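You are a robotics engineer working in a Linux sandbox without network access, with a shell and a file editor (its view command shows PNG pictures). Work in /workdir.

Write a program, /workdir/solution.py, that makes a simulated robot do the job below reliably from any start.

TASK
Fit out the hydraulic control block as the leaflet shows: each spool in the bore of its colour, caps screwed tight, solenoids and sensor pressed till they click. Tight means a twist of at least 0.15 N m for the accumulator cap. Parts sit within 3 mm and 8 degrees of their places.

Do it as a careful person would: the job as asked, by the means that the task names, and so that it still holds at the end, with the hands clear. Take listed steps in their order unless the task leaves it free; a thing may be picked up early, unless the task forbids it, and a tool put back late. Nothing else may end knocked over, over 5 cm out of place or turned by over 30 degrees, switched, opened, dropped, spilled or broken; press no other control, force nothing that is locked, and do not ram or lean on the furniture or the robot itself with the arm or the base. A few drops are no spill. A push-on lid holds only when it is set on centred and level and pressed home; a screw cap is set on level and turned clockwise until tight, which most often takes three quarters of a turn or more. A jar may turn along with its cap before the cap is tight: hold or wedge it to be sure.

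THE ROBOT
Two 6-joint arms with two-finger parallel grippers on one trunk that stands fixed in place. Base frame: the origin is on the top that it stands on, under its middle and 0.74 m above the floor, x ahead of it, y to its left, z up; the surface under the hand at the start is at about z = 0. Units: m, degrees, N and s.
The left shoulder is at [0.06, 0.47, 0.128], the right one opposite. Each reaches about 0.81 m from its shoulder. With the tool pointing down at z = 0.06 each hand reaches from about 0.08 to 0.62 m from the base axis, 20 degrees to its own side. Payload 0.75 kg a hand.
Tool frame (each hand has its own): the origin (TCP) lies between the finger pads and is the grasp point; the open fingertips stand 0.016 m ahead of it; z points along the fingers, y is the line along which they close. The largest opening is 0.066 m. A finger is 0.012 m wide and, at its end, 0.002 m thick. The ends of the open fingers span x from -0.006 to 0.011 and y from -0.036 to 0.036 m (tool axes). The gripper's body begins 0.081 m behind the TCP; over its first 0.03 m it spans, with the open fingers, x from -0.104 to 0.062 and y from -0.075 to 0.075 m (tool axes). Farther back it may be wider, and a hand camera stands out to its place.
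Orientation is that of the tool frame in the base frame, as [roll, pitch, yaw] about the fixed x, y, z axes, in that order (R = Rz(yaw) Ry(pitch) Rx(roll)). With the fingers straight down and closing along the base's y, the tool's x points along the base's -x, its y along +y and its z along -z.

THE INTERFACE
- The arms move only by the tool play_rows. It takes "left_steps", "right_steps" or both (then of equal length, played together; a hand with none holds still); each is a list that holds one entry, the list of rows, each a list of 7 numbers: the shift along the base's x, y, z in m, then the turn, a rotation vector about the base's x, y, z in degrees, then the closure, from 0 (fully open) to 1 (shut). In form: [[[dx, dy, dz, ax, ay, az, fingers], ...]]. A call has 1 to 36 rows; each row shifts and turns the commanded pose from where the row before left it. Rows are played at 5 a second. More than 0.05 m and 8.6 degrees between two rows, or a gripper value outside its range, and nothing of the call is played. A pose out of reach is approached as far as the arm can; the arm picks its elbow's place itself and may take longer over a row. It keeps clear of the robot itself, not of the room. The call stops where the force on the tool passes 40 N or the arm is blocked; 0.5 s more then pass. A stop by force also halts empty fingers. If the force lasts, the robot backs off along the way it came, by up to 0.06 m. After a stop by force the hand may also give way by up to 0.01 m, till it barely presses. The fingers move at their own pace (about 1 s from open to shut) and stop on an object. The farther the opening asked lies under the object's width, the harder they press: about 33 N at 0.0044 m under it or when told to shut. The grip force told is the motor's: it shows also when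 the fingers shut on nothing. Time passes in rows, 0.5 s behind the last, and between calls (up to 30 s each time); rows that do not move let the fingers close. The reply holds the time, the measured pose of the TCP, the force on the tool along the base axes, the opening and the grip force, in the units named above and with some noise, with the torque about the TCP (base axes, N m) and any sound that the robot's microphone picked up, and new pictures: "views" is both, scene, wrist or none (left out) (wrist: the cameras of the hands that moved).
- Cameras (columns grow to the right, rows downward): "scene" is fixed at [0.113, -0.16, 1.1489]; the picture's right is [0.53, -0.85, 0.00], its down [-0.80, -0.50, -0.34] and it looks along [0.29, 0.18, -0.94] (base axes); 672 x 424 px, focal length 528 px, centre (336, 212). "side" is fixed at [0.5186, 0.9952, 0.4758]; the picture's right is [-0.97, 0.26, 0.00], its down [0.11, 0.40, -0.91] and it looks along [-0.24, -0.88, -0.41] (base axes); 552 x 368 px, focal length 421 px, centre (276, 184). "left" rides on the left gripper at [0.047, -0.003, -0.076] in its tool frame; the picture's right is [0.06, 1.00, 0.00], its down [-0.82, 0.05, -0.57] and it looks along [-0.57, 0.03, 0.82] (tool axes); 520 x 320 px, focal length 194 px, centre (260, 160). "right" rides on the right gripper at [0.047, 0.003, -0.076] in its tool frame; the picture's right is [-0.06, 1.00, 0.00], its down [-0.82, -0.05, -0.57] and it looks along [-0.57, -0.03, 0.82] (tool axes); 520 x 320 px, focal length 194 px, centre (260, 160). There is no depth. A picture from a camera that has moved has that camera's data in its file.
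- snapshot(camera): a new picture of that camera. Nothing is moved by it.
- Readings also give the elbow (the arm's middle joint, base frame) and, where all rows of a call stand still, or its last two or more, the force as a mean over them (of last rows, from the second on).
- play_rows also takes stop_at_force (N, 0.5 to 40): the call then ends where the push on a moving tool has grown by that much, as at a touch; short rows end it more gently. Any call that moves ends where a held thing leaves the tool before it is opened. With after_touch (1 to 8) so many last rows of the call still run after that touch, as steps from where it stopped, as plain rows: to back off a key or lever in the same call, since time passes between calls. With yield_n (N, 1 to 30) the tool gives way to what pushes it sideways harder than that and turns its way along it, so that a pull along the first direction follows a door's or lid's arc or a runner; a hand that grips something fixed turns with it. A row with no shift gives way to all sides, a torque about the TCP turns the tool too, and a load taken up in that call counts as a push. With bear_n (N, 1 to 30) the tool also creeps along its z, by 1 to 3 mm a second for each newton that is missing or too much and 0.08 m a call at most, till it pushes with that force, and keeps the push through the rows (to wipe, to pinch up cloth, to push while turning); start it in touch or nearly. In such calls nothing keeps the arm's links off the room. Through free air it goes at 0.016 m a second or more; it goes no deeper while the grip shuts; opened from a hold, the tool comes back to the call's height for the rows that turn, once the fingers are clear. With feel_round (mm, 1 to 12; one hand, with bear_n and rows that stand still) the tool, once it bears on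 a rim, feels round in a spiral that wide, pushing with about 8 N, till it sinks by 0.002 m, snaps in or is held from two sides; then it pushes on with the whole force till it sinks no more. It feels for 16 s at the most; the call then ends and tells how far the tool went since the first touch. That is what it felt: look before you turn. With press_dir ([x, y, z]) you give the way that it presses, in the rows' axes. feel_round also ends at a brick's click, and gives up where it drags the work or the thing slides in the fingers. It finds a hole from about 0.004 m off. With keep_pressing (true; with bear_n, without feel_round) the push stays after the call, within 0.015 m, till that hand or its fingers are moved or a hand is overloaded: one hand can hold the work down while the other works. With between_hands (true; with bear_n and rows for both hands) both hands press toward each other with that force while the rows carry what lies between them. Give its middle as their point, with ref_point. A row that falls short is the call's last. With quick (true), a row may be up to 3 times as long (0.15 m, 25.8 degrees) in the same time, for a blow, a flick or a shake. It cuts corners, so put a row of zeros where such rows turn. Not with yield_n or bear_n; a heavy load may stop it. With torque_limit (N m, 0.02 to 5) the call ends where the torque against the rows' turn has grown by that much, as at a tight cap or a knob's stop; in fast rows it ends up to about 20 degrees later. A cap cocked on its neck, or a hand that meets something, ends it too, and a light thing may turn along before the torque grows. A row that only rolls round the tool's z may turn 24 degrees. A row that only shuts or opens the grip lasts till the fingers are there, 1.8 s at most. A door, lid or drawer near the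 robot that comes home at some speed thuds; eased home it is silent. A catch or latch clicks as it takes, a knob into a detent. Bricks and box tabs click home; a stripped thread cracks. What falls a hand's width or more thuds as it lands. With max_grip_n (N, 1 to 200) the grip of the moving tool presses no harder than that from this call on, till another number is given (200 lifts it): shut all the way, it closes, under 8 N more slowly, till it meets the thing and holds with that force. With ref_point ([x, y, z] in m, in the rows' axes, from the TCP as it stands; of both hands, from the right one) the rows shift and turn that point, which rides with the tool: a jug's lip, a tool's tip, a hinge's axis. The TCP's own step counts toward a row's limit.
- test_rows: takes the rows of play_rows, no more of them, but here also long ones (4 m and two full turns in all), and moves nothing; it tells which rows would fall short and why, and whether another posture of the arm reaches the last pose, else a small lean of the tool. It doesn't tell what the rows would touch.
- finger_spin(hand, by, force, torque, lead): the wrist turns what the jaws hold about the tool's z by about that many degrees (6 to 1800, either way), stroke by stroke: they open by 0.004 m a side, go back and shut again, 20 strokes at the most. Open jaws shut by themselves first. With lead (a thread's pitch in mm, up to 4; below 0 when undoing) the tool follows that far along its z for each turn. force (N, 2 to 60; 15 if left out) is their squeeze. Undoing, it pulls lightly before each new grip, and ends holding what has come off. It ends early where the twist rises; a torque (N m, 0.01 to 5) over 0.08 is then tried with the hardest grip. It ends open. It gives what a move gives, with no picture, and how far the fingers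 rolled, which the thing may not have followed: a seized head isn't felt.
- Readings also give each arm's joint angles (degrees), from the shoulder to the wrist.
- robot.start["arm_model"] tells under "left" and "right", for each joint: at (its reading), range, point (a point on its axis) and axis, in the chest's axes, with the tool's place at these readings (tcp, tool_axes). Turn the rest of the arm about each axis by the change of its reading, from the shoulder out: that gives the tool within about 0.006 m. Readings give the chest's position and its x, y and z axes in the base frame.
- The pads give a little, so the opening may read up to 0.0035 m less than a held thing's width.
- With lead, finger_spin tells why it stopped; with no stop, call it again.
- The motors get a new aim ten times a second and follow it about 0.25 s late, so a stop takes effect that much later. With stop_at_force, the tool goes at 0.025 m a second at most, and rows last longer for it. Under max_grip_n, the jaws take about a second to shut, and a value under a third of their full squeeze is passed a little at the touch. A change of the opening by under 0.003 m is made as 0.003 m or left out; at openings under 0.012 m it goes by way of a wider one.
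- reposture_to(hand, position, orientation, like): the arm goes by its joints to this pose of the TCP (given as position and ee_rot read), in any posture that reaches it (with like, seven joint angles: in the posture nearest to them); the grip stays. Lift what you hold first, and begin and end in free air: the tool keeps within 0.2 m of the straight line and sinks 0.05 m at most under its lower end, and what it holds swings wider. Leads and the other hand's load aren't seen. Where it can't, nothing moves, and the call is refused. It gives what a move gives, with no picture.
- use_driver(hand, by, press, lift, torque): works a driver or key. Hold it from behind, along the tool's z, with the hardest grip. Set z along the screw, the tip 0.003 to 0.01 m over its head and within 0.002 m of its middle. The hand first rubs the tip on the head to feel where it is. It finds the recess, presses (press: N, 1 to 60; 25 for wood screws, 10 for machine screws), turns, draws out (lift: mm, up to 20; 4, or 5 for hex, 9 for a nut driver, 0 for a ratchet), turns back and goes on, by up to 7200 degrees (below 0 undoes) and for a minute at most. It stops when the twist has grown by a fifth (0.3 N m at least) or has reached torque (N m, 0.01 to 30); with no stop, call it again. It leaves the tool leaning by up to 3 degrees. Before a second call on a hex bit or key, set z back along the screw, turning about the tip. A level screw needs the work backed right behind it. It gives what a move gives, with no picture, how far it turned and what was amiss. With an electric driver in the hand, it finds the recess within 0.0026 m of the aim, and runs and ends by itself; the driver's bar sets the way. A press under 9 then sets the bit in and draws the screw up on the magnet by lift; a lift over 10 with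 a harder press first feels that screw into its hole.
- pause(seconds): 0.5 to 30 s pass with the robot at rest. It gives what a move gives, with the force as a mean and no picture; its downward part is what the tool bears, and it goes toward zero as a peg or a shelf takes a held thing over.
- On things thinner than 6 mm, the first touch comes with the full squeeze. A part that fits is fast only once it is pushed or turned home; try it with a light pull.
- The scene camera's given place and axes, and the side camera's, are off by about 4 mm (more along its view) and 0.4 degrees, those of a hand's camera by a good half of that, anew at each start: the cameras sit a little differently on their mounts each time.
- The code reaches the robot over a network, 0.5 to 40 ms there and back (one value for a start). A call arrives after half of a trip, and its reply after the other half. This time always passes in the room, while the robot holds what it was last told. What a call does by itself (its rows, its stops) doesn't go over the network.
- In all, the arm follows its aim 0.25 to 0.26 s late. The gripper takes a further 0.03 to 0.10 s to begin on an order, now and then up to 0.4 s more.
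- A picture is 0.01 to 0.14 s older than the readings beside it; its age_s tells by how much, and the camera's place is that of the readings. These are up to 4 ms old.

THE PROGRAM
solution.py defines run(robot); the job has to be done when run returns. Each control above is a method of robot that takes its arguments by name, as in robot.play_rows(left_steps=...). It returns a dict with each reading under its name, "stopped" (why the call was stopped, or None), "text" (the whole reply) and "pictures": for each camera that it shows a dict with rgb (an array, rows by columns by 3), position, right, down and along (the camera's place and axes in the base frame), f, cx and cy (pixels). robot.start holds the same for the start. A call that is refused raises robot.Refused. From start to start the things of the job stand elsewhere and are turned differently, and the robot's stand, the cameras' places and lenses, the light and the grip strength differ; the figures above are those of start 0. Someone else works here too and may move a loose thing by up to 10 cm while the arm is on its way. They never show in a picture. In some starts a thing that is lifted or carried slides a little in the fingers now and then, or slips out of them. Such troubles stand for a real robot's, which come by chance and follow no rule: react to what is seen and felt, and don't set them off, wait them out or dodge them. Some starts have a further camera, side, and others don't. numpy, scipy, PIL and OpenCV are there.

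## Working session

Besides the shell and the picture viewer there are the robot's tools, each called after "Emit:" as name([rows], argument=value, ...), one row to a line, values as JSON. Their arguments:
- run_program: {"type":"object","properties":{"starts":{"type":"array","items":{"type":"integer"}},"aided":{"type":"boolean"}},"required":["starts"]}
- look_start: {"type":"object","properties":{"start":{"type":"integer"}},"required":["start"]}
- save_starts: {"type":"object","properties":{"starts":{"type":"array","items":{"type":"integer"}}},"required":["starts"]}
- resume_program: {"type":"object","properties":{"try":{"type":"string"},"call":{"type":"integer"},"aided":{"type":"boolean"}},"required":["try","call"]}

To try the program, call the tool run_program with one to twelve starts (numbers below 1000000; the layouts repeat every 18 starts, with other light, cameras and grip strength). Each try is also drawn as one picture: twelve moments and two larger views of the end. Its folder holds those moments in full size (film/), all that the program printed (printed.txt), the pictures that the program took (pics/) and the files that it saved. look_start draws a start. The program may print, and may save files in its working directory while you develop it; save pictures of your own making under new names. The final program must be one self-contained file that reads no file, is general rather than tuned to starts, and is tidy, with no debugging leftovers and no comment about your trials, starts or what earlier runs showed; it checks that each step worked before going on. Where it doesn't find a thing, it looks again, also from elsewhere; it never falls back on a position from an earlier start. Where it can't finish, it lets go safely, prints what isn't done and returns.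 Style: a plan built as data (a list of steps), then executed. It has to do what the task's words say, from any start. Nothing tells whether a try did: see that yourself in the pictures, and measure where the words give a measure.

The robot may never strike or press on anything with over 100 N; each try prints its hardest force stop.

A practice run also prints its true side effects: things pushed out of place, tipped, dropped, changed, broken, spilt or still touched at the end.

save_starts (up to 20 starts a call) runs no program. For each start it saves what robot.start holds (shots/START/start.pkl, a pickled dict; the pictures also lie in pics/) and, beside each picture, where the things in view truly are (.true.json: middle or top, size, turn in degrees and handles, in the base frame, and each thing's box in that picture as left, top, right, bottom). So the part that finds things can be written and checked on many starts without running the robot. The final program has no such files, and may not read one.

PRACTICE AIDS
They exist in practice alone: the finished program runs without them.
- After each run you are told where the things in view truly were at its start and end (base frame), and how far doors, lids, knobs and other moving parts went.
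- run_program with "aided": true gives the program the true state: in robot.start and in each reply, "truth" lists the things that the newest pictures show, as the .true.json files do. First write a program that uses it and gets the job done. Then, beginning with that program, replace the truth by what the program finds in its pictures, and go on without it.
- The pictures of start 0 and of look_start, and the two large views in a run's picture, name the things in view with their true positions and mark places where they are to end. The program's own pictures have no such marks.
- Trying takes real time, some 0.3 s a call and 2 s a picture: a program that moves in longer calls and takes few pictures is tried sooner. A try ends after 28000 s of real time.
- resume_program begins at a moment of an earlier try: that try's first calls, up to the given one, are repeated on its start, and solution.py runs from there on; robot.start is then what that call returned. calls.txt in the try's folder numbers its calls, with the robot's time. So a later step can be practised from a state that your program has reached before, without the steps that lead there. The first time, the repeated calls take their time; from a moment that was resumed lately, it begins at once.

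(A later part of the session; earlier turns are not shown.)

```bash
cd /workdir && cat src/f_colour.py src/g_bench.py src/h_find.py
```

```text
# ---------------------------------------------------------------- colours

BENCH_RGB = np.array([112.0, 124.0, 119.0])
LABELS = ("hidden", "bench", "tray", "white", "grey", "rough", "black", "red", "orange", "gold", "green", "teal", "blue")
HIDDEN, BENCH, TRAY, WHITE, GREY, ROUGH, BLACK = range(7)
# For each vivid colour: the range of its hue in degrees and the least strength of its tint.
HUES = {"red": (-14, 25, 80), "orange": (-50, -14, 100), "gold": (-105, -50, 100), "green": (-158, -115, 75),
        "teal": (-200, -158, 75), "blue": (80, 140, 75)}


def shades(rgb):
    """Red and blue against green in thousandths, and the log of the brightness against the bench's."""
    total = rgb.sum(-1) + 30
    return (1000 * (rgb[..., 0] - rgb[..., 1]) / total, 1000 * (rgb[..., 2] - rgb[..., 1]) / total,
            np.log(total / float(BENCH_RGB.sum() + 30)))


def bench_colour(view):
    """The bench's colour in this picture, or None if little of it shows."""
    rows, columns = view.rgb.shape[:2]
    pixels = np.stack(np.meshgrid(np.arange(0, columns, 4), np.arange(0, rows, 4)), -1).reshape(-1, 2)
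    x, y, _ = view.on_plane(pixels, 0).T
    rgb = sample(view.rgb, pixels)[view.sees(pixels) & (np.abs(x - 0.3) < 0.35) & (np.abs(y) < 0.62)].astype(float)
    red, blue, light = shades(rgb)
    rgb = rgb[(red < -12) & (red > -80) & (np.abs(blue + 15) < 40) & (light > -0.8)]
    return np.median(rgb, 0) if len(rgb) >= 100 else None


def colour_cast(views):
    """The bench's colour as one camera shows it."""
    colours = [colour for colour in map(bench_colour, views) if colour is not None]
    return np.median(colours, 0) if colours else BENCH_RGB


def roughness(rgb):
    """How much fine detail each pixel has around it, such as the turns of a spring."""
    grey = cv2.cvtColor(rgb, cv2.COLOR_RGB2GRAY)
    smooth = cv2.medianBlur(grey, 5)
    return cv2.GaussianBlur(cv2.absdiff(grey, smooth) / (smooth + np.float32(30)), (0, 0), 1.2)


def label_pixels(view, cast):
    """Gives each pixel of the view one of the LABELS."""
    own = bench_colour(view)
    level = BENCH_RGB.sum() / (cast if own is None else own).sum()
    balance = np.float32(BENCH_RGB / cast * cast.sum() / BENCH_RGB.sum())
    rgb = cv2.GaussianBlur(view.rgb.astype(np.float32), (0, 0), 0.6)
    unclipped = np.clip((252 - rgb.max(-1, keepdims=True)) / 17, 0, 1)
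    red, blue, light = shades(rgb * (1 + (balance - 1) * unclipped) * np.float32(level))
    free = np.ones(light.shape, bool) if view.free is None else view.free
    neutral = 0.6 * (red + 31) + 0.8 * (blue + 13)
    benchlike = (free & (np.hypot(red + 31, blue + 13) < 14)).astype(np.float32)
    around = cv2.blur(light * benchlike, (31, 31)) / (cv2.blur(benchlike, (31, 31)) + 0.01)
    labels = np.full(light.shape, BENCH, np.uint8)
    labels[(neutral > 16) | (np.abs(light - around) > 0.27) | (light > 0.55)] = GREY
    labels[(labels == GREY) & (light > 0.35)] = WHITE
    labels[(labels == GREY) & (light - around < -0.4)] = BLACK
    labels[(red > -14) & (blue < -17) & (light > -0.5)] = TRAY
    labels[roughness(view.rgb) > np.where(labels <= TRAY, 0.06, 0.04)] = ROUGH
    tint, hue = np.hypot(red + 12, blue + 12), np.degrees(np.arctan2(blue, red))
    for name, (low, high, least) in HUES.items():
        labels[(tint > least) & ((hue - low) % 360 < high - low)] = LABELS.index(name)
    view.labels = labels * free
    return view

# ---------------------------------------------------------------- the furniture

TRAY_HALF, TRAY_TOP = np.array([88, 117]) * MM, 12 * MM


def plane_grid(xs, ys, height):
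    return np.stack([*np.meshgrid(xs, ys, indexing="ij"), np.full((len(xs), len(ys)), height)], -1)


def label_votes(views, points):
    """For each point of a grid, how strongly the views show each label there. Near views count more."""
    votes = np.zeros((points[..., 0].size, len(LABELS)), np.float32)
    for view in views:
        labels = sample(view.labels, view.project(points), cv2.INTER_NEAREST, cv2.BORDER_CONSTANT)
        votes[np.arange(len(votes)), labels.ravel()] += 0.25 ** 2 / ((points - view.position) ** 2).sum(-1).ravel()
    votes[:, HIDDEN] = 0.02
    return votes.reshape(*points.shape[:-1], -1)


def patches(mask, width, points):
    """The grid points of each patch of the mask that is at least so many cells wide, the largest first."""
    count, index = cv2.connectedComponents(cv2.morphologyEx(mask.astype(np.uint8), cv2.MORPH_OPEN, np.ones((width, width))))
    return sorted((points[index == i] for i in range(1, count)), key=len, reverse=True)


def leaflet_solid(x, y, yaw, width):
    """The leaflet, which leans back from the middle of its lower edge."""
    axes, half = rot_z(yaw) @ rot_y(30 * DEG), np.array([0.04, width / 2, 0.16])
    return Solid(np.array([x, y, 0]) + axes @ (half * [1, 0, 1]), axes, half)


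def find_trays(views, block):
    """The two trays, which lie square beside the block."""
    step = 1.5 * MM
    local = plane_grid(np.arange(-0.2, 0.2, step), np.arange(-0.52, 0.52, step), TRAY_TOP)
    votes = label_votes(views, on_block(block, local))
    share = (votes[..., TRAY] - votes[..., BENCH]) / votes.sum(-1)
    fit = cv2.blur(share, tuple(np.round(2 * TRAY_HALF[::-1] / step).astype(int) | 1))
    best = [np.where(side * local[..., 1] > 0.2, fit, -1).argmax() for side in (1, -1)]
    return [Solid.standing(*on_block(block, local.reshape(-1, 3)[i])[:2], block[2], TRAY_HALF, TRAY_TOP)
            for i in best if fit.flat[i] > 0.3]


def find_backdrop(views, block):
    """The leaflet with the wall behind it, and the bins, as far as they show."""
    points = plane_grid(np.arange(0.1, 0.42, 3 * MM) + block[0], np.arange(-0.75, 0.75, 3 * MM), 0)
    votes = label_votes(views, points)
    votes[..., BENCH] *= 3
    labels, solids = votes.argmax(-1), []
    for patch in patches(labels > BLACK, 14, points):
        low, high = patch.min(0) - 0.01, patch.max(0) + 0.01
        solids.append(Solid.standing(*(low + high)[:2] / 2, 0, (high - low)[:2] / 2, 0.085))
    paper = (labels > BENCH) & (labels <= BLACK) & (np.abs(points[..., 1] - block[1]) < 0.42) & (points[..., 0] < block[0] + 0.35)
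    for patch in patches(paper, 14, points)[:1]:
        ys = np.unique(patch[:, 1])
        front = np.array([patch[patch[:, 1] == y, 0].min() for y in ys])
        half = len(ys) // 2
        slope = np.median((front[-half:] - front[:half]) / (ys[-half:] - ys[:half]))
        x = np.median(front - slope * (ys - ys.mean()))
        solids += [leaflet_solid(x - 2 * MM, ys.mean(), -np.arctan(slope), np.ptp(ys) + 0.02),
                   Solid.standing(x + 0.3, 0, 0, (0.1, 1), 0.6)]
    return solids


def block_solids(block):
    """The block, the clamps and the plate of its fixture."""
    return [Solid.standing(*block, BLOCK_HALF, BLOCK_TOP), Solid.standing(*block, BLOCK_HALF + 11 * MM, 28 * MM),
            Solid.standing(*block, BLOCK_HALF + (15 * MM, 17 * MM), 10 * MM)]


def robot_solids(shoulders):
    """The trunk and the feet of the arms."""
    solids = [Solid.standing(0, 0, 0, (0.05, 0.05), 0.05, 0.05), Solid.standing(0, 0, 0, (0.03, 0.03), 1.0, 0.03)]
    for x, y, _ in shoulders:
        solids += [Solid.standing(x, y, 0, (0.112, 0.112), 0.02, 0.1), Solid.standing(x, y, 0, (0.07, 0.07), 0.16, 0.07)]
    return solids

# ---------------------------------------------------------------- finding parts

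# How much each label speaks for a surface of a colour.
MATCH = {
    "red": dict(red=1, orange=0.3, grey=0.2, rough=0.2, black=0.3),
    "orange": dict(orange=1, red=0.3, gold=0.3, grey=0.3, rough=0.4, black=0.6, bench=-0.6),
    "gold": dict(gold=1, orange=0.5, white=0.3, grey=0.3, rough=0.2, black=0.3),
    "green": dict(green=1, teal=0.2, grey=0.2, rough=0.2, black=0.3),
    "teal": dict(teal=1, green=0.2, grey=0.2, rough=0.2, black=0.3),
    "blue": dict(blue=1, grey=0.2, rough=0.2, black=0.3),
    "wire": dict(white=0, grey=0.4, rough=1, black=0.7, bench=-0.4),
    "steel": dict(white=0.3, grey=0.8, rough=0.8, black=0.9, bench=-0.4),
    "mesh": dict(white=0.7, grey=1, rough=0.9, black=0.9, bench=-0.5),
    "white": dict(white=1, grey=0.5, rough=0.3),
    "grey": dict(white=0, grey=1, rough=0.5, black=0.9),
    "black": dict(grey=0.6, rough=0.5, black=1, bench=-0.8)}
MATCH = {colour: np.float32([row.get(label, {"hidden": 0, "bench": -1}.get(label, -0.3)) for label in LABELS])
         for colour, row in MATCH.items()}


def hide_furniture(view, tall, trays):
    """Leaves labels only where loose parts can show; the trays count as bench."""
    labels, on_tray = view.labels, covered(view, [replace(tray, half=tray.half + 2 * MM) for tray in trays])
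    labels[on_tray & (labels == WHITE)] = HIDDEN
    labels[on_tray & (labels == TRAY)] = BENCH
    labels[labels == TRAY] = GREY
    labels[covered(view, [replace(solid, half=solid.half + MM) for solid in tall])] = HIDDEN
    return view


class Template:
    """Points of a part and of a rim around it, with what the labels of some views count for there."""

    def __init__(self, part, views, fineness=14):
        self.part, self.probes, kind = part, [], part.kind
        step = np.sqrt(2 * kind.radius * kind.length) / fineness
        count = int((np.hypot(kind.length / 2, kind.radius) + 5 * MM) / step)
        square = plane_grid(*[np.arange(-count, count + 1) * step] * 2, 0).reshape(-1, 3) @ rot_z(0.5)
        sides = np.array([MATCH[section[2]] for section in kind.sections])
        ends = sides if kind.ends is None else np.array([MATCH[kind.ends]] * len(sides))
        around = -np.maximum(np.maximum(sides, ends).max(0), 0) ** 2
        shares = np.array([min(1, 0.2 / np.linalg.norm(part.centre - view.position)) ** 2 for view in views])
        for view, share in zip(views, shares / shares.sum()):
            sight = part.centre - view.position
            rays = sight + square @ frame_about(unit(sight)).T
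            far, section, on_end = part.cast(view.position, rays)
            inner, outer = (part.cast(view.position, rays, swell)[0] for swell in (1 * MM, 4 * MM))
            face, rim = np.isfinite(far), np.isfinite(outer) & ~np.isfinite(inner)
            points = np.vstack([rays[face] * far[face, None], rays[rim] * (outer[rim, None] + 4 * MM / np.linalg.norm(sight))])
            worth = np.vstack([np.where(on_end[face, None], ends[section[face]], sides[section[face]]),
                               np.tile(around * 0.7 * face.sum() / max(rim.sum(), 1), (rim.sum(), 1))])
            self.probes.append((view, points - sight, worth, face.sum(), share * (step / MM) ** 2))
        self.area = sum(faces * weight for *_, faces, weight in self.probes)

    def scores(self, shifts, turns=None):
        """For each shift, with its turn about the middle: the area that fits, and the area that isn't hidden."""
        fitting, showing = 0.0, 0.0
        for view, points, worth, faces, weight in self.probes:
            points = points if turns is None else points @ turns.transpose(0, 2, 1)
            pixels = view.project(points + (self.part.centre + shifts)[:, None])
            labels = sample(view.labels, pixels, cv2.INTER_NEAREST, cv2.BORDER_CONSTANT)
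            fitting += weight * worth[np.arange(len(worth)), labels].sum(1)
            showing += weight * (labels[:, :faces] != HIDDEN).sum(1)
        return fitting, showing

    def score(self):
        fitting, showing = self.scores(np.zeros((1, 3)))
        return fitting[0], fitting[0] / (showing[0] + 0.1 * self.area)


def refine(part, views, doubt, shift, turn, fineness=14):
    """The pose near the part's own that fits the views best. `doubt` prices unlikely centres and axes."""
    rng = np.random.default_rng(0)
    spread = np.diag(np.array([shift, shift, shift, turn, turn, turn]) ** 2)
    for number in range(9):
        if number % 3 == 0:
            template, mean = Template(part, views, fineness), np.zeros(6)
        tries = rng.multivariate_normal(mean, spread, 160, method="eigh")
        turns = Rotation.from_rotvec(np.cross(template.part.axis, tries[:, 3:])).as_matrix()
        fitting, _ = template.scores(tries[:, :3], turns)
        value = 60 * fitting / template.area - doubt(template.part.centre + tries[:, :3], turns @ template.part.axis)
        best = tries[np.argsort(-value)[:24]]
        spread = 0.7 * (best - mean).T @ (best - mean) / len(best) + 0.2 * spread
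        mean = best.mean(0)
        part = Part(part.kind, template.part.centre + mean[:3],
                    from_rotvec(np.cross(template.part.axis, mean[3:])) @ template.part.axis)
    return part


def surprise(miss, usual):
    """The price of a miss, which grows only slowly once it is far more than usual."""
    return 1.5 * np.log1p((miss / usual) ** 2)


def resting_doubt(part, trays):
    """Parts touch the bench and stand or lie flat, unless a tray bears them."""
    by_tray = any(tray.distance(part.centre * [1, 1, 0]) < part.kind.length / 2 for tray in trays)

    def doubt(centres, axes):
        gap, rise = centres[:, 2] - part.depth(axes[:, 2]), np.arcsin(np.clip(np.abs(axes[:, 2]), 0, 1))
        slant = np.minimum(rise, np.pi / 2 - rise)
        if by_tray:
            return surprise(gap, 2 * MM) + 0.5 * surprise(slant, 4 * DEG) + (np.maximum(gap - TRAY_TOP, -gap).clip(0) / MM) ** 2
        return (gap / (1.5 * MM)) ** 2 + (slant / (3 * DEG)) ** 2

    return doubt


def best_views(views, point, most=5):
    """The nearest views that show a point, from unlike directions."""
    star = point + np.vstack([np.zeros(3), np.eye(3), -np.eye(3)]) * 8 * MM
    shown = {view: (sample(view.labels, view.project(star), cv2.INTER_NEAREST, cv2.BORDER_CONSTANT) != HIDDEN).mean()
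             for view in views}
    chosen = []
    for view in sorted((v for v in views if shown[v] > 0.4), key=lambda v: np.linalg.norm(v.position - point) / shown[v]):
        if all(unit(view.position - point) @ unit(other.position - point) < np.cos(10 * DEG) for other in chosen):
            chosen.append(view)
    return chosen[:most]


def sightings(views, low, high):
    """The points just over the bench where the views agree that a small thing is, with the labels that show there."""
    points = plane_grid(*(np.arange(a - 0.05, b + 0.05, 2 * MM) for a, b in zip(low, high)), 10 * MM)
    votes = cv2.GaussianBlur(label_votes(views, points), (0, 0), 1.5)
    share = votes[..., WHITE:].sum(-1) / (votes.sum(-1) + 0.1)
    fullness = cv2.GaussianBlur(share, (0, 0), 2)
    no_bench = cv2.morphologyEx(np.uint8(votes[..., BENCH] < 0.4 * votes.sum(-1)), cv2.MORPH_OPEN, np.ones((35, 35)))
    peaks = (share > 0.45) & (fullness == cv2.dilate(fullness, np.ones((9, 9)))) & (no_bench == 0)
    peaks &= ((points[..., :2] > low) & (points[..., :2] < high)).all(-1)
    return list(zip(points[peaks], cv2.blur(votes, (7, 7))[peaks]))


def guesses(kind, point, views, trays):
    """The best fit of a kind near a point, standing or lying."""
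    turn = np.pi if kind.reversible else 2 * np.pi
    axes = [UP] + [-UP] * (not kind.reversible) + [heading(a) for a in np.arange(0, turn - 0.01, 22.5 * DEG)]
    span = np.linspace(-1, 1, 9) * max(9 * MM, 0.35 * kind.length)
    shifts, fits = plane_grid(span, span, 0).reshape(-1, 3), []
    for axis in axes:
        part = Part.resting(kind, *point[:2], axis)
        fitting, showing = Template(part, views, 7).scores(shifts)
        best = fitting.argmax()
        fits.append((fitting[best] * (1.1 if axis[2] == 1 else 1), fitting[best] / (showing[best] + 1), replace(part, centre=part.centre + shifts[best])))
    fits.sort(key=lambda fit: -fit[0])
    return [refine(part, views, resting_doubt(part, trays), 2 * MM, 8 * DEG, 10)
            for fitting, share, part in fits[:1] if share > 0.15]


def hide_part(view, part):
    view.labels[covered(view, [replace(solid, half=solid.half + MM) for solid in part.solids()])] = HIDDEN


def find_parts(views, low, high, trays, kinds=KINDS.values()):
    """The loose parts between two corners of the bench, each with the share of it that fits."""
    views = [replace(view, labels=view.labels.copy()) for view in views]
    templates = []
    for point, votes in sightings(views, low, high):
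        near = best_views(views, point)
        for kind in kinds if near else ():
            if max(MATCH[section[2]][WHITE:] @ votes[WHITE:] for section in kind.sections) > 0.35 * votes[WHITE:].sum():
                templates += [Template(part, near) for part in guesses(kind, point, near, trays)]
    found = []
    while templates:
        scores = [template.score() for template in templates]
        best = int(np.argmax([max(share, 0) * fitting for fitting, share in scores]))
        part, share = templates.pop(best).part, scores[best][1]
        if share > 0.25:
            found.append((part, share))
            for view in views:
                hide_part(view, part)
            templates = [t for t in templates
                         if min(solid.distance(t.part.centre) for solid in part.solids()) > 0.5 * t.part.kind.radius]
    return found
```

```bash
cd /workdir && cat src/i_plan.py dev_base.py e9.py build.py
```

```text
# ---------------------------------------------------------------- ways to hold a part

LEANS = np.array([0, 10, -10, 20, -20, 30, -30, 38, -38, 45, -45, 52, -52, 60, -60, 75, -75, 90, -90, 110, -110, 130, -130]) * DEG
RESTING_PRICE = 4


@dataclass
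class Stance:
    """A tool pose that has a part, which sits in the hand as `held`, at some place."""
    arm: Arm
    held: Part
    position: np.ndarray
    axes: np.ndarray
    gap: float
    cost: float

    def over(self, height):
        """The pose so far up the steepest way out that stays between the fingers."""
        return self.position + height * unit(UP - self.axes[:, 1] * self.axes[2, 1]), self.axes


def cheapest(options):
    return min(filter(None, options), key=lambda option: option.cost, default=None)


def in_hand(kind, lean):
    """A part in the tool frame, taken so that the tool leans by this much when the part is upright."""
    axis = UP @ tool_axes(0, lean)
    return Part(kind, PAD + (kind.length / 2 - kind.grip) * axis, axis)


def free_length(held):
    """How far the foot of a held part stands out beyond the fingers."""
    return ((finger_points(held.kind.width, 1) - held.point(0)) @ held.axis).min()


def strain(q, axes):
    """The price of a posture: far out, near the wrist's dead point or twisted, the arm is soft and less exact."""
    _, _, elbow, twist, bend, roll = q / DEG
    return ((max(45 - elbow, 0) / 15) ** 2 + (max(35 - bend, 0) / 15) ** 2 + (max(bend - 105, 0) / 15) ** 2
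            + (twist / 60) ** 2 + (roll / 200) ** 2 + (axes[2, 1] / 0.2) ** 2 + 1 + axes[2, 2])


def best_stance(arm, held, part, solids, lift=0.0):
    """The cheapest stance that has the part at its place, or None. The room is judged `lift` higher."""
    across = unit(np.cross([0, 1, 0], held.axis))
    own = np.stack([across, np.cross(held.axis, across), held.axis], 1)
    options, frame = [], frame_about(part.axis)
    for turn in np.arange(0, 360, 10) * DEG:
        axes = frame @ rot_z(turn) @ own.T
        position = part.centre - axes @ held.centre
        if abs(axes[2, 1]) < 0.4 and axes[2, 2] < -0.45:
            q = arm.solve(position + UP * lift, axes)
            if q is not None and arm.solve(position + UP * 0.04, axes) is not None:
                options.append((strain(q, axes), q, position, axes))
    best = None
    for spare, price in ((13 * MM, 0), (8 * MM, 1.5)) if options else ():
        gap = held.kind.width + spare
        shape = hand_shape(gap)
        for cost, q, position, axes in sorted(options, key=lambda option: option[0]):
            if best is not None and cost + price >= best.cost:
                break
            room = arm.room(q, shape, solids, 6 * MM)
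            cost += price + 6 * (1 - room / (6 * MM)) ** 2
            if room > 0.5 * MM and (best is None or cost < best.cost):
                best = Stance(arm, held, position, axes, gap, cost)
    return best


def takes(arms, part, solids, leans=LEANS):
    """The stances to take a part in: the best for each arm and lean that works."""
    ways = [part, replace(part, axis=-part.axis)] if part.kind.reversible else [part]
    options = (cheapest(best_stance(arm, in_hand(part.kind, lean), way, solids) for way in ways) for arm in arms for lean in leans)
    return list(filter(None, options))


def entry_depth(held):
    """How deep a held part is put into its bore before the fingers let it go."""
    return min(free_length(held) - 1.5 * MM, held.kind.entry)


def entry_stance(arm, held, mouth, solids):
    """The best stance that has a held part entered into the bore with this mouth, or None."""
    depth = entry_depth(held)
    if depth < min(3.5 * MM, held.kind.entry):
        return None
    stance = best_stance(arm, held, Part(held.kind, mouth + UP * (held.kind.length / 2 - depth), UP), solids, 4 * MM)
    return stance and replace(stance, cost=stance.cost + (max(min(6.5 * MM, held.kind.entry) - depth, 0) / MM) ** 2)


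@dataclass
class Move:
    """Take a part in this stance and enter it, or else rest it on the bench first for another grip."""
    part: Part
    take: Stance
    cost: float
    rest: Part = None


def resting_places(kind, solids, near):
    """Places for a part on free patches of the bench, the roomiest and nearest first."""
    points = plane_grid(np.arange(0.06, 0.56, 0.02), np.arange(-0.5, 0.51, 0.02), 6 * MM).reshape(-1, 3)
    room = np.min([solid.distance(points) for solid in solids], 0) - np.hypot(kind.radius, kind.length / 2 * kind.lies)
    order = np.argsort(np.linalg.norm(points - near, axis=1) - 5 * np.minimum(room, 0.045))
    spots = []
    for point in points[order[room[order] > 0.012]]:
        if all(np.linalg.norm(point - spot) > 0.035 for spot in spots):
            spots.append(point)
    return spots


class Planner:
    """Finds how a part gets into one bore."""

    def __init__(self, arms, kind, mouth, solids):
        self.arms, self.kind, self.mouth, self.entries = arms, kind, mouth, {}
        self.solids = solids

    def entry_cost(self, take):
        key = take.arm.hand, take.held.axis.tobytes()
        if key not in self.entries:
            stance = entry_stance(take.arm, take.held, self.mouth, self.solids(None))
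            self.entries[key] = np.inf if stance is None else stance.cost
        return self.entries[key]

    def direct(self, part, options):
        return cheapest(Move(part, take, take.cost + self.entry_cost(take)) for take in options if self.entry_cost(take) < np.inf)

    def by_rest(self, part, options):
        solids, best = self.solids(part), None
        leans = np.array([-45, -38, -52] if self.kind.lies else [0, 10, 20]) * DEG
        axes = [heading(a) for a in np.arange(0, 360, 30) * DEG] if self.kind.lies else [UP]
        options = sorted(options, key=lambda take: take.cost)
        for number, spot in enumerate(resting_places(self.kind, solids, self.mouth * [0.8, 0.5, 0])[:60] if options else ()):
            for rest in (Part.resting(self.kind, *spot[:2], axis) for axis in axes):
                onward = self.direct(rest, takes(self.arms, rest, solids, leans))
                for take in options if onward else ():
                    cost = take.cost + onward.cost + RESTING_PRICE
                    if best is not None and cost >= best.cost:
                        break
                    put = best_stance(take.arm, take.held, rest, solids)
                    best = cheapest([best, put and Move(part, take, cost + put.cost, rest)])
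            if best is not None and best.cost < options[0].cost + RESTING_PRICE + 1 + 0.2 * number:
                break
        return best

    def plan(self, parts):
        """The cheapest move for any of these parts, or None."""
        options = {part: takes(self.arms, part, self.solids(part)) for part in parts}
        best = cheapest(self.direct(part, options[part]) for part in parts)
        for part in sorted((p for p in parts if options[p]), key=lambda p: cheapest(options[p]).cost):
            if best is None or (best.rest is None and best.cost > cheapest(options[part]).cost + RESTING_PRICE + 2):
                best = cheapest([best, self.by_rest(part, options[part])])
        return best

# ======== dev only
import pickle, base64, zlib
np.set_printoptions(precision=2,suppress=True,linewidth=200)
class Rec:
    """wraps the robot and logs all calls"""
    def __init__(s,robot): s.r=robot; s.start=robot.start; s.Refused=robot.Refused; s.log=[]; s.tag=''
    def __getattr__(s,n):
        def f(**k):
            r=getattr(s.r,n)(**k); s.log.append((n,s.tag,k,r)); return r
        return f
    def save(s): pickle.dump((s.start,s.log),open('log.pkl','wb'))
OUT=open('out.txt','w')
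def P(*a): print(*a,file=OUT,flush=True)
def jline(a,b,step=5*DEG):
    n=int(np.abs(b-a).max()/step)+1
    return [a+(b-a)*t for t in np.arange(1,n+1)/n]
def setup(robot,errors):
    rec=Rec(robot);link=Link(rec);arms={h:Arm(link,h) for h in HANDS}
    for h in HANDS: arms[h].calibration.set(pad(errors[h]))
    return rec,link,arms
def parkq(a): return a.kinematics.inverse(np.array([0.33,0.45 if a.hand=='left' else -0.45,0.2]),tool_axes(0))
def hop(a,pose,up=0.1,via=True):
    """up, across, down"""
    p,R=a.pose; q1=a.solve(*pose)
    if q1 is None: raise Trouble('no ik')
    def lifted(p,R):
        for z in (0.19,0.17,0.15,0.13,0.11):
            x=np.array([p[0],p[1],max(p[2],z)])
            if a.solve(x,R) is not None: return x,R
        return p,R
    A=lifted(p,R);B=lifted(*pose)
    path=a.line((p,R),A,0.03)+jline(a.calibration.joints(*A),a.calibration.joints(*B))+a.line(B,pose,0.02)
    a.follow(path)
def pad(e): return np.array(e) if len(e)==17 else np.r_[e[:12],0,0,e[12],0,0]
def leaflet_at(x, y, yaw, width):
    axes = rot_z(yaw) @ rot_y(30 * DEG)
    half = np.array([0.01, width / 2, 0.16])
    return Solid(np.array([x, y, 0]) + axes @ (half * [1, 0, 1]), axes, half)

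def block_tour(arm, block, solids, count):
    """Postures, as unlike as can be, from which the hand camera sees the block."""
    rng = np.random.default_rng(0)
    shape, found = hand_shape(OPENING), []
    for _ in range(500):
        spot = on_block(block, [0.01, rng.uniform(-0.05, 0.05), BLOCK_TOP])
        q = arm.solve(*arm.aim(spot, rng.uniform(-np.pi, np.pi), rng.uniform(0, 42 * DEG), rng.uniform(0.15, 0.25), rng.uniform(60, 100)))
        if q is not None and arm.room(q, shape, solids) > 0.03:
            found.append(q)
    found, tour = np.array(found), [arm.joints]
    scaled = found / found.std(0)
    chosen = [0]
    while len(chosen) < min(count, len(found)):
        chosen.append(np.linalg.norm(scaled[:, None] - scaled[chosen], axis=-1).min(1).argmax())
    return shortest_tour(arm.joints, found[chosen])

def shortest_tour(start, postures):
    left, tour = list(postures), [start]
    while left:
        tour.append(left.pop(int(np.argmin([np.abs(q - tour[-1]).max() for q in left]))))
    return tour[1:]

def survey_tour(arm, solids):
    shape, found = hand_shape(OPENING), []
    for radius, tilt in ((0.19, -12), (0.3, -3), (0.4, 5), (0.48, 20)):
        for waist in (-50, -20, 10, 40, 68):
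            azimuth = waist * DEG * arm.kinematics.signs[0]
            spot = arm.kinematics.shoulder * [1, 1, 0] + radius * heading(azimuth)
            options = (arm.solve(spot + UP * z, tool_axes(azimuth, tilt * DEG)) for z in (0.19, 0.24, 0.3))
            q = next((q for q in options if q is not None and arm.room(q, shape, solids) > 0.025), None)
            if q is not None and abs(spot[1]) < 0.66:
                found.append(q)
    return shortest_tour(arm.joints, found)

def run(robot):
    rec=Rec(robot);link=Link(rec);arms={h:Arm(link,h) for h in HANDS};sh=hand_shape(OPENING)
    try:
        fixed=[Solid.standing(0,0,0,(0.03,0.03),1.0,0.03),Solid.standing(0.4,0,0,(1,1),0.06)]
        views=[View.of(p) for p in robot.start['pictures'].values()]
        def go(a,q,solids):
            rec.tag='';w=a.route(q,sh,solids,0.025)
            if w is None: P('no route',q/DEG);return False
            a.follow(w);return True
        for h in HANDS:
            a=arms[h];a.reposture(a.joints);go(a,parkq(a),fixed)
        for c in ('scene','side'):
            if c in robot.start['pictures']: rec.tag='fixed';views.append(View.of(link.call('snapshot',camera=c)['pictures'][c]))
        bs=np.array([b for b in map(find_block,views) if b is not None]);P(bs)
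        near=(np.abs(bs[:,None]-bs)<[0.035,0.035,0.25]).all(-1);block=np.median(bs[near[near.sum(1).argmax()]],0)
        solids=fixed+[Solid.standing(*block,BLOCK_HALF,BLOCK_TOP),leaflet_at(block[0]+0.15,block[1],0,0.8)]
        V=[]
        for h in HANDS:
            a=arms[h]
            for q in block_tour(a,block,solids,12):
                if go(a,q,solids): rec.tag='cal';V.append(a.look())
            go(a,parkq(a),solids)
        t=time.time();block,fx,ms=calibrate({h:arms[h].calibration for h in HANDS},block,V);P('cal',block,len(fx),ms,time.time()-t)
        pickle.dump(({h:arms[h].calibration.errors for h in HANDS},block),open('cal.pkl','wb'))
        rng=np.random.default_rng(1)
        for h in HANDS:
            a=arms[h]
            for q in survey_tour(a,solids):
                if go(a,q,solids): rec.tag='survey';a.look()
            n=0
            while n<4:
                p=np.array([rng.uniform(0.15,0.45),rng.uniform(-0.2,0.2),0.12]);R=tool_axes(rng.uniform(-2,2),rng.choice([0,0,20,45])*DEG)
                q0,q1=a.solve(p+UP*0.025,R),a.solve(p,R)
                if q0 is None or q1 is None or a.room(q1,sh,solids)<0.02: continue
                n+=1
                go(a,q0,solids);rec.tag='down';a.follow(a.line((p+UP*0.025,R),(p,R),0.01));i=len(rec.log)
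                e0=(a.tips(a.joints)-a.tips(q1))*1e3;rec.tag='settle';a.settle(q1);e1=(a.tips(a.joints)-a.tips(q1))*1e3
                lead=a.kinematics.inverse(*a.command)-q1;es=[];n_it=len(rec.log)-i
                for k in (1,2,3):
                    rec.tag='on';q2=a.calibration.joints(p-UP*0.005*k,R);a.follow([q2+lead],0);es.append((a.tips(a.joints)-a.tips(q2))*1e3)
                P('S',(q1/DEG).round(),e0,n_it,e1,*es)
            go(a,parkq(a),solids)
    finally: rec.save()
import sys,glob,pickle
src=''.join(open(f).read() for f in sorted(glob.glob('src/*.py')))
for f in sys.argv[1:]: src+=open(f).read()
open('solution.py','w').write(src)
compile(src,'solution.py','exec')
```

```bash
cd /workdir && cat cal0.py mech.py e13.py lib.py t_plan0.py t_plan.py
```

```text
ERR0={'left': [-0.012001, 0.001022, -0.000106, 0.029759, 0.009013, -0.008041, -0.002477, -0.000705, 0.001012, 0.003199, 0.000111, 0.000371, 0.000175], 'right': [0.025364, 0.002644, 0.005766, -0.073885, -0.015644, -0.037074, 0.000479, -0.0002, -0.003628, 0.000653, -0.001378, -0.001343, 0.000769]}
BLOCK0=np.array([0.37867, 0.04822, 0.0034])
# ---- dev: mechanics helpers (aided)
NAME={'oil strainer':'strainer','shift solenoid':'solenoid','pressure sensor':'sensor'}
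def tpart(t):
    k=KINDS.get(NAME.get(t['name'],t['name']))
    if k is None: return None
    ti=t['tilt']*DEG
    return Part(k,np.array(t['centre']),heading(t['yaw']*DEG)*np.sin(ti)+UP*np.cos(ti))
def leaflet_at(x, y, yaw, width):
    axes = rot_z(yaw) @ rot_y(30 * DEG)
    half = np.array([0.01, width / 2, 0.16])
    return Solid(np.array([x, y, 0]) + axes @ (half * [1, 0, 1]), axes, half)
class M:
    def __init__(s,robot):
        s.rec,s.link,s.arms=setup(robot,ERR0);s.block=BLOCK0
        s.solids=[Solid.standing(0,0,0,(0.03,0.03),1.0,0.03),Solid.standing(0.4,0,0,(1,1),0.045),Solid.standing(*BLOCK0,BLOCK_HALF,0.125),leaflet_at(0.6,0.05,0,0.45)]
        for h in HANDS: s.arms[h].reposture(s.arms[h].joints);s.park(s.arms[h])
    def park(s,a): hop(a,a.calibration.tool(parkq(a)))
    def look(s,a,tag):
        s.rec.tag=tag;v=a.look();v.truth=s.rec.log[-1][3].get('truth');s.rec.tag='';return v
    def find(s,v,name,near):
        c=[t for t in v.truth if name in t['name']]
        if not c: P('  no',name,[t['name'] for t in v.truth]);return None
        return min(c,key=lambda t:np.linalg.norm(np.array(t['centre'])[:2]-near[:2]))
    def st(s,a,tag):
        r=s.link.reply;P('  ',tag,'tips',(a.tips(a.joints)*1e3).round(1),'F',a.read('ft_force'),'gap',a.gap,'grip',a.read('grasp_force'),r['stopped'],{k:v for k,v in r.items() if not k.startswith(('left','right','chest','stopped')) and k not in('text','pictures','truth','stopped','time_s','arm_model')})
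    def straight(s,a,p0,p1,R,step=0.008,**o):
        ok=a.play(a.rows(a.leading(a.line((p0-R@PAD,R),(p1-R@PAD,R),step))),**o);return ok
    def pick(s,a,name,near,az,h,tilt=0,gap=0.04,force=200,flip=1):
        near=np.array(near);R=tool_axes(az*DEG,tilt*DEG) if az is not None else tool_axes(0)
        a.grip(OPENING);hop(a,(np.r_[near[:2],0.0]-R[:,2]*0.09-R@PAD,R));v=s.look(a,'pre '+name);t=s.find(v,name,near);P(name,t['centre'],t['size'],t['yaw'],t['tilt'])
        c=np.array(t['centre'])
        if az is None:
            az=t['yaw']+(180 if flip<0 else 0);R=tool_axes(az*DEG,tilt*DEG);g=c-heading(az*DEG)*h
        else: g=np.r_[c[:2],h]
        a.grip(gap);up=g-R[:,2]*0.04;hop(a,(up-R@PAD,R));s.straight(a,up,g,R);s.st(a,'down');s.look(a,'open '+name)
        a.grip(0,max_grip_n=force);s.st(a,'shut');s.look(a,'shut '+name)
        s.straight(a,g,g+UP*0.06,R);s.st(a,'up');v=s.look(a,'held '+name);return s.inhand(a,v,name)
    def inhand(s,a,v,name):
        p,R=a.pose;t=s.find(v,name,p);c=R.T@(np.array(t['centre'])-p);ti=t['tilt']*DEG
        ax=R.T@(heading(t['yaw']*DEG)*np.sin(ti)+UP*np.cos(ti));P('   in hand',c*1e3,ax,t['centre'],t['tilt'],t['yaw']);return c,ax
    def insert(s,a,name,held,bore,az,half,depth,tilt=0,opengap=None):
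        R=tool_axes(az*DEG,tilt*DEG);b=on_block(s.block,BORES[bore]);off=R@(PAD-held[0]);over=b+UP*(half+0.012)+off
        hop(a,(over-R@PAD,R));s.st(a,'over');v=s.look(a,'over '+name);held=s.inhand(a,v,name);P('   bore',b*1e3)
        end=b+UP*(half-depth)+off;s.straight(a,over,end,R,0.004);P('   aim',end*1e3);s.st(a,'in');v=s.look(a,'in '+name);s.inhand(a,v,name)
        if opengap:
            a.grip(opengap);s.st(a,'let go');s.straight(a,end,end-R[:,2]*0.04,R);v=s.look(a,'after '+name);P('   ',s.find(v,name,b))
        return end,R
def trials(m,a,name,h,bore,half,tilt,cases,az=-50):
    R=tool_axes(az*DEG,tilt*DEG);b=on_block(BLOCK0,BORES[bore])+[0.0012,0.0015,0]
    for mode,dx,dy in cases:
        off=R@(PAD-h[0])+[dx*MM,dy*MM,0];over=b+UP*(half+0.012)+off
        hop(a,(over-R@PAD,R)) if np.linalg.norm(a.tips(a.joints)-over)>0.03 else a.follow(a.line(a.pose,(over-R@PAD,R),0.01))
        def where():
            p,Rr=a.pose;return ((p+Rr@h[0]-b-UP*half)*1e3).round(1)
        t0=m.link.reply['time_s'];ex=''
        if mode=='push':
            m.straight(a,over,over-UP*0.010,R,0.004);w0=where();ok=m.straight(a,over-UP*0.010,over-UP*0.018,R,0.002);w1=where();F1=a.read('ft_force')
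            if w1[2]>-3.5: m.straight(a,over-UP*0.018,over-UP*0.026,R,0.002)
        elif mode=='feel':
            m.straight(a,over,over-UP*0.010,R,0.004);w0=w1=where();F1=None
            a.play(a.still(4),bear_n=5,feel_round=5,press_dir=[0,0,-1]);ex={k:v for k,v in m.link.reply.items() if not k.startswith(('left_','right','chest','left j')) and k not in('text','pictures','truth','time_s')}
        P(mode,dx,dy,w0,w1,F1,where(),a.read('ft_force'),'%.1f'%(m.link.reply['time_s']-t0),ex)
        a.play([[0,0,0.008,0,0,0,a.closure]]*4);a.reposture(a.joints)
        v=m.look(a,'trial');h=m.inhand(a,v,name)
    return h
def run(robot):
    m=M(robot);a=m.arms['left']
    C=[('push',0,0),('push',1,1),('push',-1,1),('push',-1.5,-1.5),('push',1.5,-1.5),('feel',2,0),('feel',0,-2.5),('feel',-2.5,2.5)]
    try:
        h=m.pick(a,'accumulator piston',(0.14,0.287),-60,0.009);h=trials(m,a,'accumulator piston',h,'left accumulator',0.008,0,C);a.grip(0.04)
    finally: m.rec.save()
import glob,pickle
exec(''.join(open(f).read() for f in sorted(glob.glob('/workdir/src/*.py'))))
from mont import mont
np.set_printoptions(precision=2,suppress=True,linewidth=200)
class FakeLink:
    def __init__(s,r): s.reply=r
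def loadrun(path,err=None):
    s,L=pickle.load(open(path+'/log.pkl','rb'));link=FakeLink(s);arms={h:Arm(link,h) for h in HANDS}
    if err:
        for h in HANDS: arms[h].calibration.set(pad(err[h]))
    V=[]
    for n,t,k,r in L:
        if 'left_position' in r: link.reply=r
        if n=='snapshot' and k['camera'] in HANDS:
            link.call=lambda *a,**k:r
            v=arms[k['camera']].look();v.tag=t;v.reply=link.reply;v.truth=r.get('truth');V.append(v)
    return s,L,arms,V
def plane(v,o,ex,ey,w,h,ppm=6,grid=5):
    """picture of the plane through o; w,h half sizes in mm"""
    X,Y=np.meshgrid(np.arange(-w*ppm,w*ppm+1)/ppm*MM,-np.arange(-h*ppm,h*ppm+1)/ppm*MM)
    im=sample(np.ascontiguousarray(v.rgb),v.project(o+X[...,None]*ex+Y[...,None]*ey),cv2.INTER_CUBIC).copy()
    g=im.copy();g[::grid*ppm]=(255,255,0);g[:,::grid*ppm]=(255,255,0);im=(im*0.8+g*0.2).astype('u1')
    im[h*ppm,::3]=(255,0,255);im[::3,w*ppm]=(255,0,255)
    return im
exec(open('/workdir/cal0.py').read())
import json
def data(s):
    err,b=pickle.load(open(f'/workdir/runs/009_start{s}/cal.pkl','rb'))
    st,L,arms,V=loadrun(f'/workdir/runs/009_start{s}',err)
    T=[]
    for f in glob.glob(f'/workdir/shots/{s}/pics/*.true.json'):
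        for t in json.load(open(f))['things']:
            if not any(u['centre']==t['centre'] for u in T): T.append(t)
    return b,V,T,arms
PAL=np.array([(40,0,60),(60,75,68),(200,170,120),(255,255,255),(160,160,170),(200,120,200),(0,0,0),(255,0,0),(255,130,0),(255,230,0),(0,200,0),(0,220,220),(0,60,255)],'u1')
NAME={'accumulator piston':'piston','accumulator cap':'cap','oil strainer':'strainer','shift solenoid':'solenoid','pressure sensor':'sensor'}
def tparts(T):
    out=[]
    for t in T:
        k=KINDS.get(NAME.get(t['name'],t['name']));ti=t['tilt']*DEG
        if k: out.append(Part(k,np.array(t['centre']),heading(t['yaw']*DEG)*np.sin(ti)+UP*np.cos(ti)))
    return out
def labelled(V):
    for h in HANDS:
        c=colour_cast([v for v in V if v.hand==h])
        for v in V:
            if v.hand==h: label_pixels(v,c)
    return V
def wire(im,v,so,col=(255,0,255),k=1):
    c=np.array([[x,y,z] for x in(-1,1) for y in(-1,1) for z in(-1,1)])*so.half@so.axes.T+so.centre
    for i in range(8):
        for j in (1,2,4):
            if not i&j:
                u=v.project(np.linspace(c[i],c[i|j],30));u=u[u[:,0]>-9999]
                if len(u)>1: cv2.polylines(im,[((u+0.5)*k*8-4).astype('i4')],False,col,1,cv2.LINE_AA,3)
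    return im
def pad(e): return np.array(e) if len(e)==17 else np.r_[e[:12],0,0,e[12],0,0]
exec(open('t_find.py').read().split("if __name__")[0])
import os
def world(s):
    f=f'runs/009_start{s}/world.pkl'
    if not os.path.exists(f):
        b,V,T,tr,fur=prep(s);F=find_parts(V,(-0.05,-0.68),(b[0]+0.33,0.68),tr);pickle.dump((b,tr,fur,[(p.kind.name,p.centre,p.axis,sh) for p,sh in F]),open(f,'wb'))
    b,tr,fur,F=pickle.load(open(f,'rb'));err,_=pickle.load(open(f'runs/009_start{s}/cal.pkl','rb'))
    st=pickle.load(open(f'shots/{s}/start.pkl','rb'));link=FakeLink(st);arms={h:Arm(link,h) for h in HANDS}
    for h in HANDS: arms[h].calibration.set(err[h])
    N={'valve spring':4,'solenoid':4,'cap':2,'piston':2,'accumulator spring':2};P=[]
    for n,c,a,sh in sorted(F,key=lambda f:-f[3]):
        if sum(p.kind.name==n for p in P)<N.get(n,1): P.append(Part(KINDS[n],c,a))
    return b,tr+fur,P,arms
if __name__=='__main__':
  for s in map(int,sys.argv[1:]):
    b,fur,PP,arms=world(s);print(s,b);t=time.time();fitted=[]
    for kn,bore,depth in (('cap','left accumulator',6),('cap','right accumulator',6),*[('solenoid',c,9.5) for c in COLOURS],('strainer','strainer',15),('sensor','sensor',14)):
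        k=KINDS[kn];tg=Part(k,on_block(b,BORES[bore])+UP*(k.length/2-depth*MM),UP);o=[]
        for h in HANDS:
            r={int(round(l/DEG)):stances(arms[h],in_hand(k,l),tg,fur+fitted,4*MM) for l in (np.array([0,20,40] if kn in('cap','strainer') else [-30,-38,-45,-52,45,52,60])*DEG)}
            o.append(h[0]+' '+' '.join('%d:%.1f'%(l,x.cost) for l,x in r.items() if x))
        print('  ',bore[:9].ljust(9),' | '.join(o));fitted+=tg.solids()
    print('%.1f'%(time.time()-t))
exec(open('t_plan0.py').read().split("if __name__=='__main__':\n  for s in map(int,sys.argv[1:]):\n    b,fur")[0])
ACC=('left accumulator','right accumulator')
STEPS=[(k,b) for k in('accumulator spring','piston','cap') for b in ACC]+[('valve spring',c) for c in COLOURS]+[(c+' spool',c) for c in COLOURS]+[('solenoid',c) for c in COLOURS]+[('strainer','strainer'),('sensor','sensor')]
def lean(st): return int(round(np.degrees(np.arctan2(-st.held.axis[0],-st.held.axis[2]))))
def simulate(b,fur,PP,arms):
    fitted=[];o=[]
    def solids(w): return fur+[x for p in PP+fitted if p is not w for x in p.solids()]
    for kn,bore in STEPS:
        k=KINDS[kn];mouth=on_block(b,BORES[bore]);txt=kn[:3]+':'
        for n in range(3):
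            t=time.time();m=Planner(list(arms.values()),k,mouth,solids).plan([p for p in PP if p.kind==k]);t=time.time()-t
            if m is None: txt+='NONE%s'%[p.centre[:2] for p in PP if p.kind==k];break
            txt+='%s%d/%.0f'%(m.take.arm.hand[0],lean(m.take),m.cost)+('(%.0fs)'%t if t>5 else '');PP.remove(m.part)
            if m.rest is None: break
            PP.append(m.rest);txt+='>'
        if kn in('cap','solenoid','sensor'): fitted.append(Part(k,mouth+UP*(k.length/2-k.entry),UP))
        o.append(txt)
    print('  ',' '.join(o))
if __name__=='__main__':
  for s in map(int,sys.argv[1:]):
    w=world(s);t=time.time();print(s);simulate(*w);print('   %.0fs'%(time.time()-t))
```

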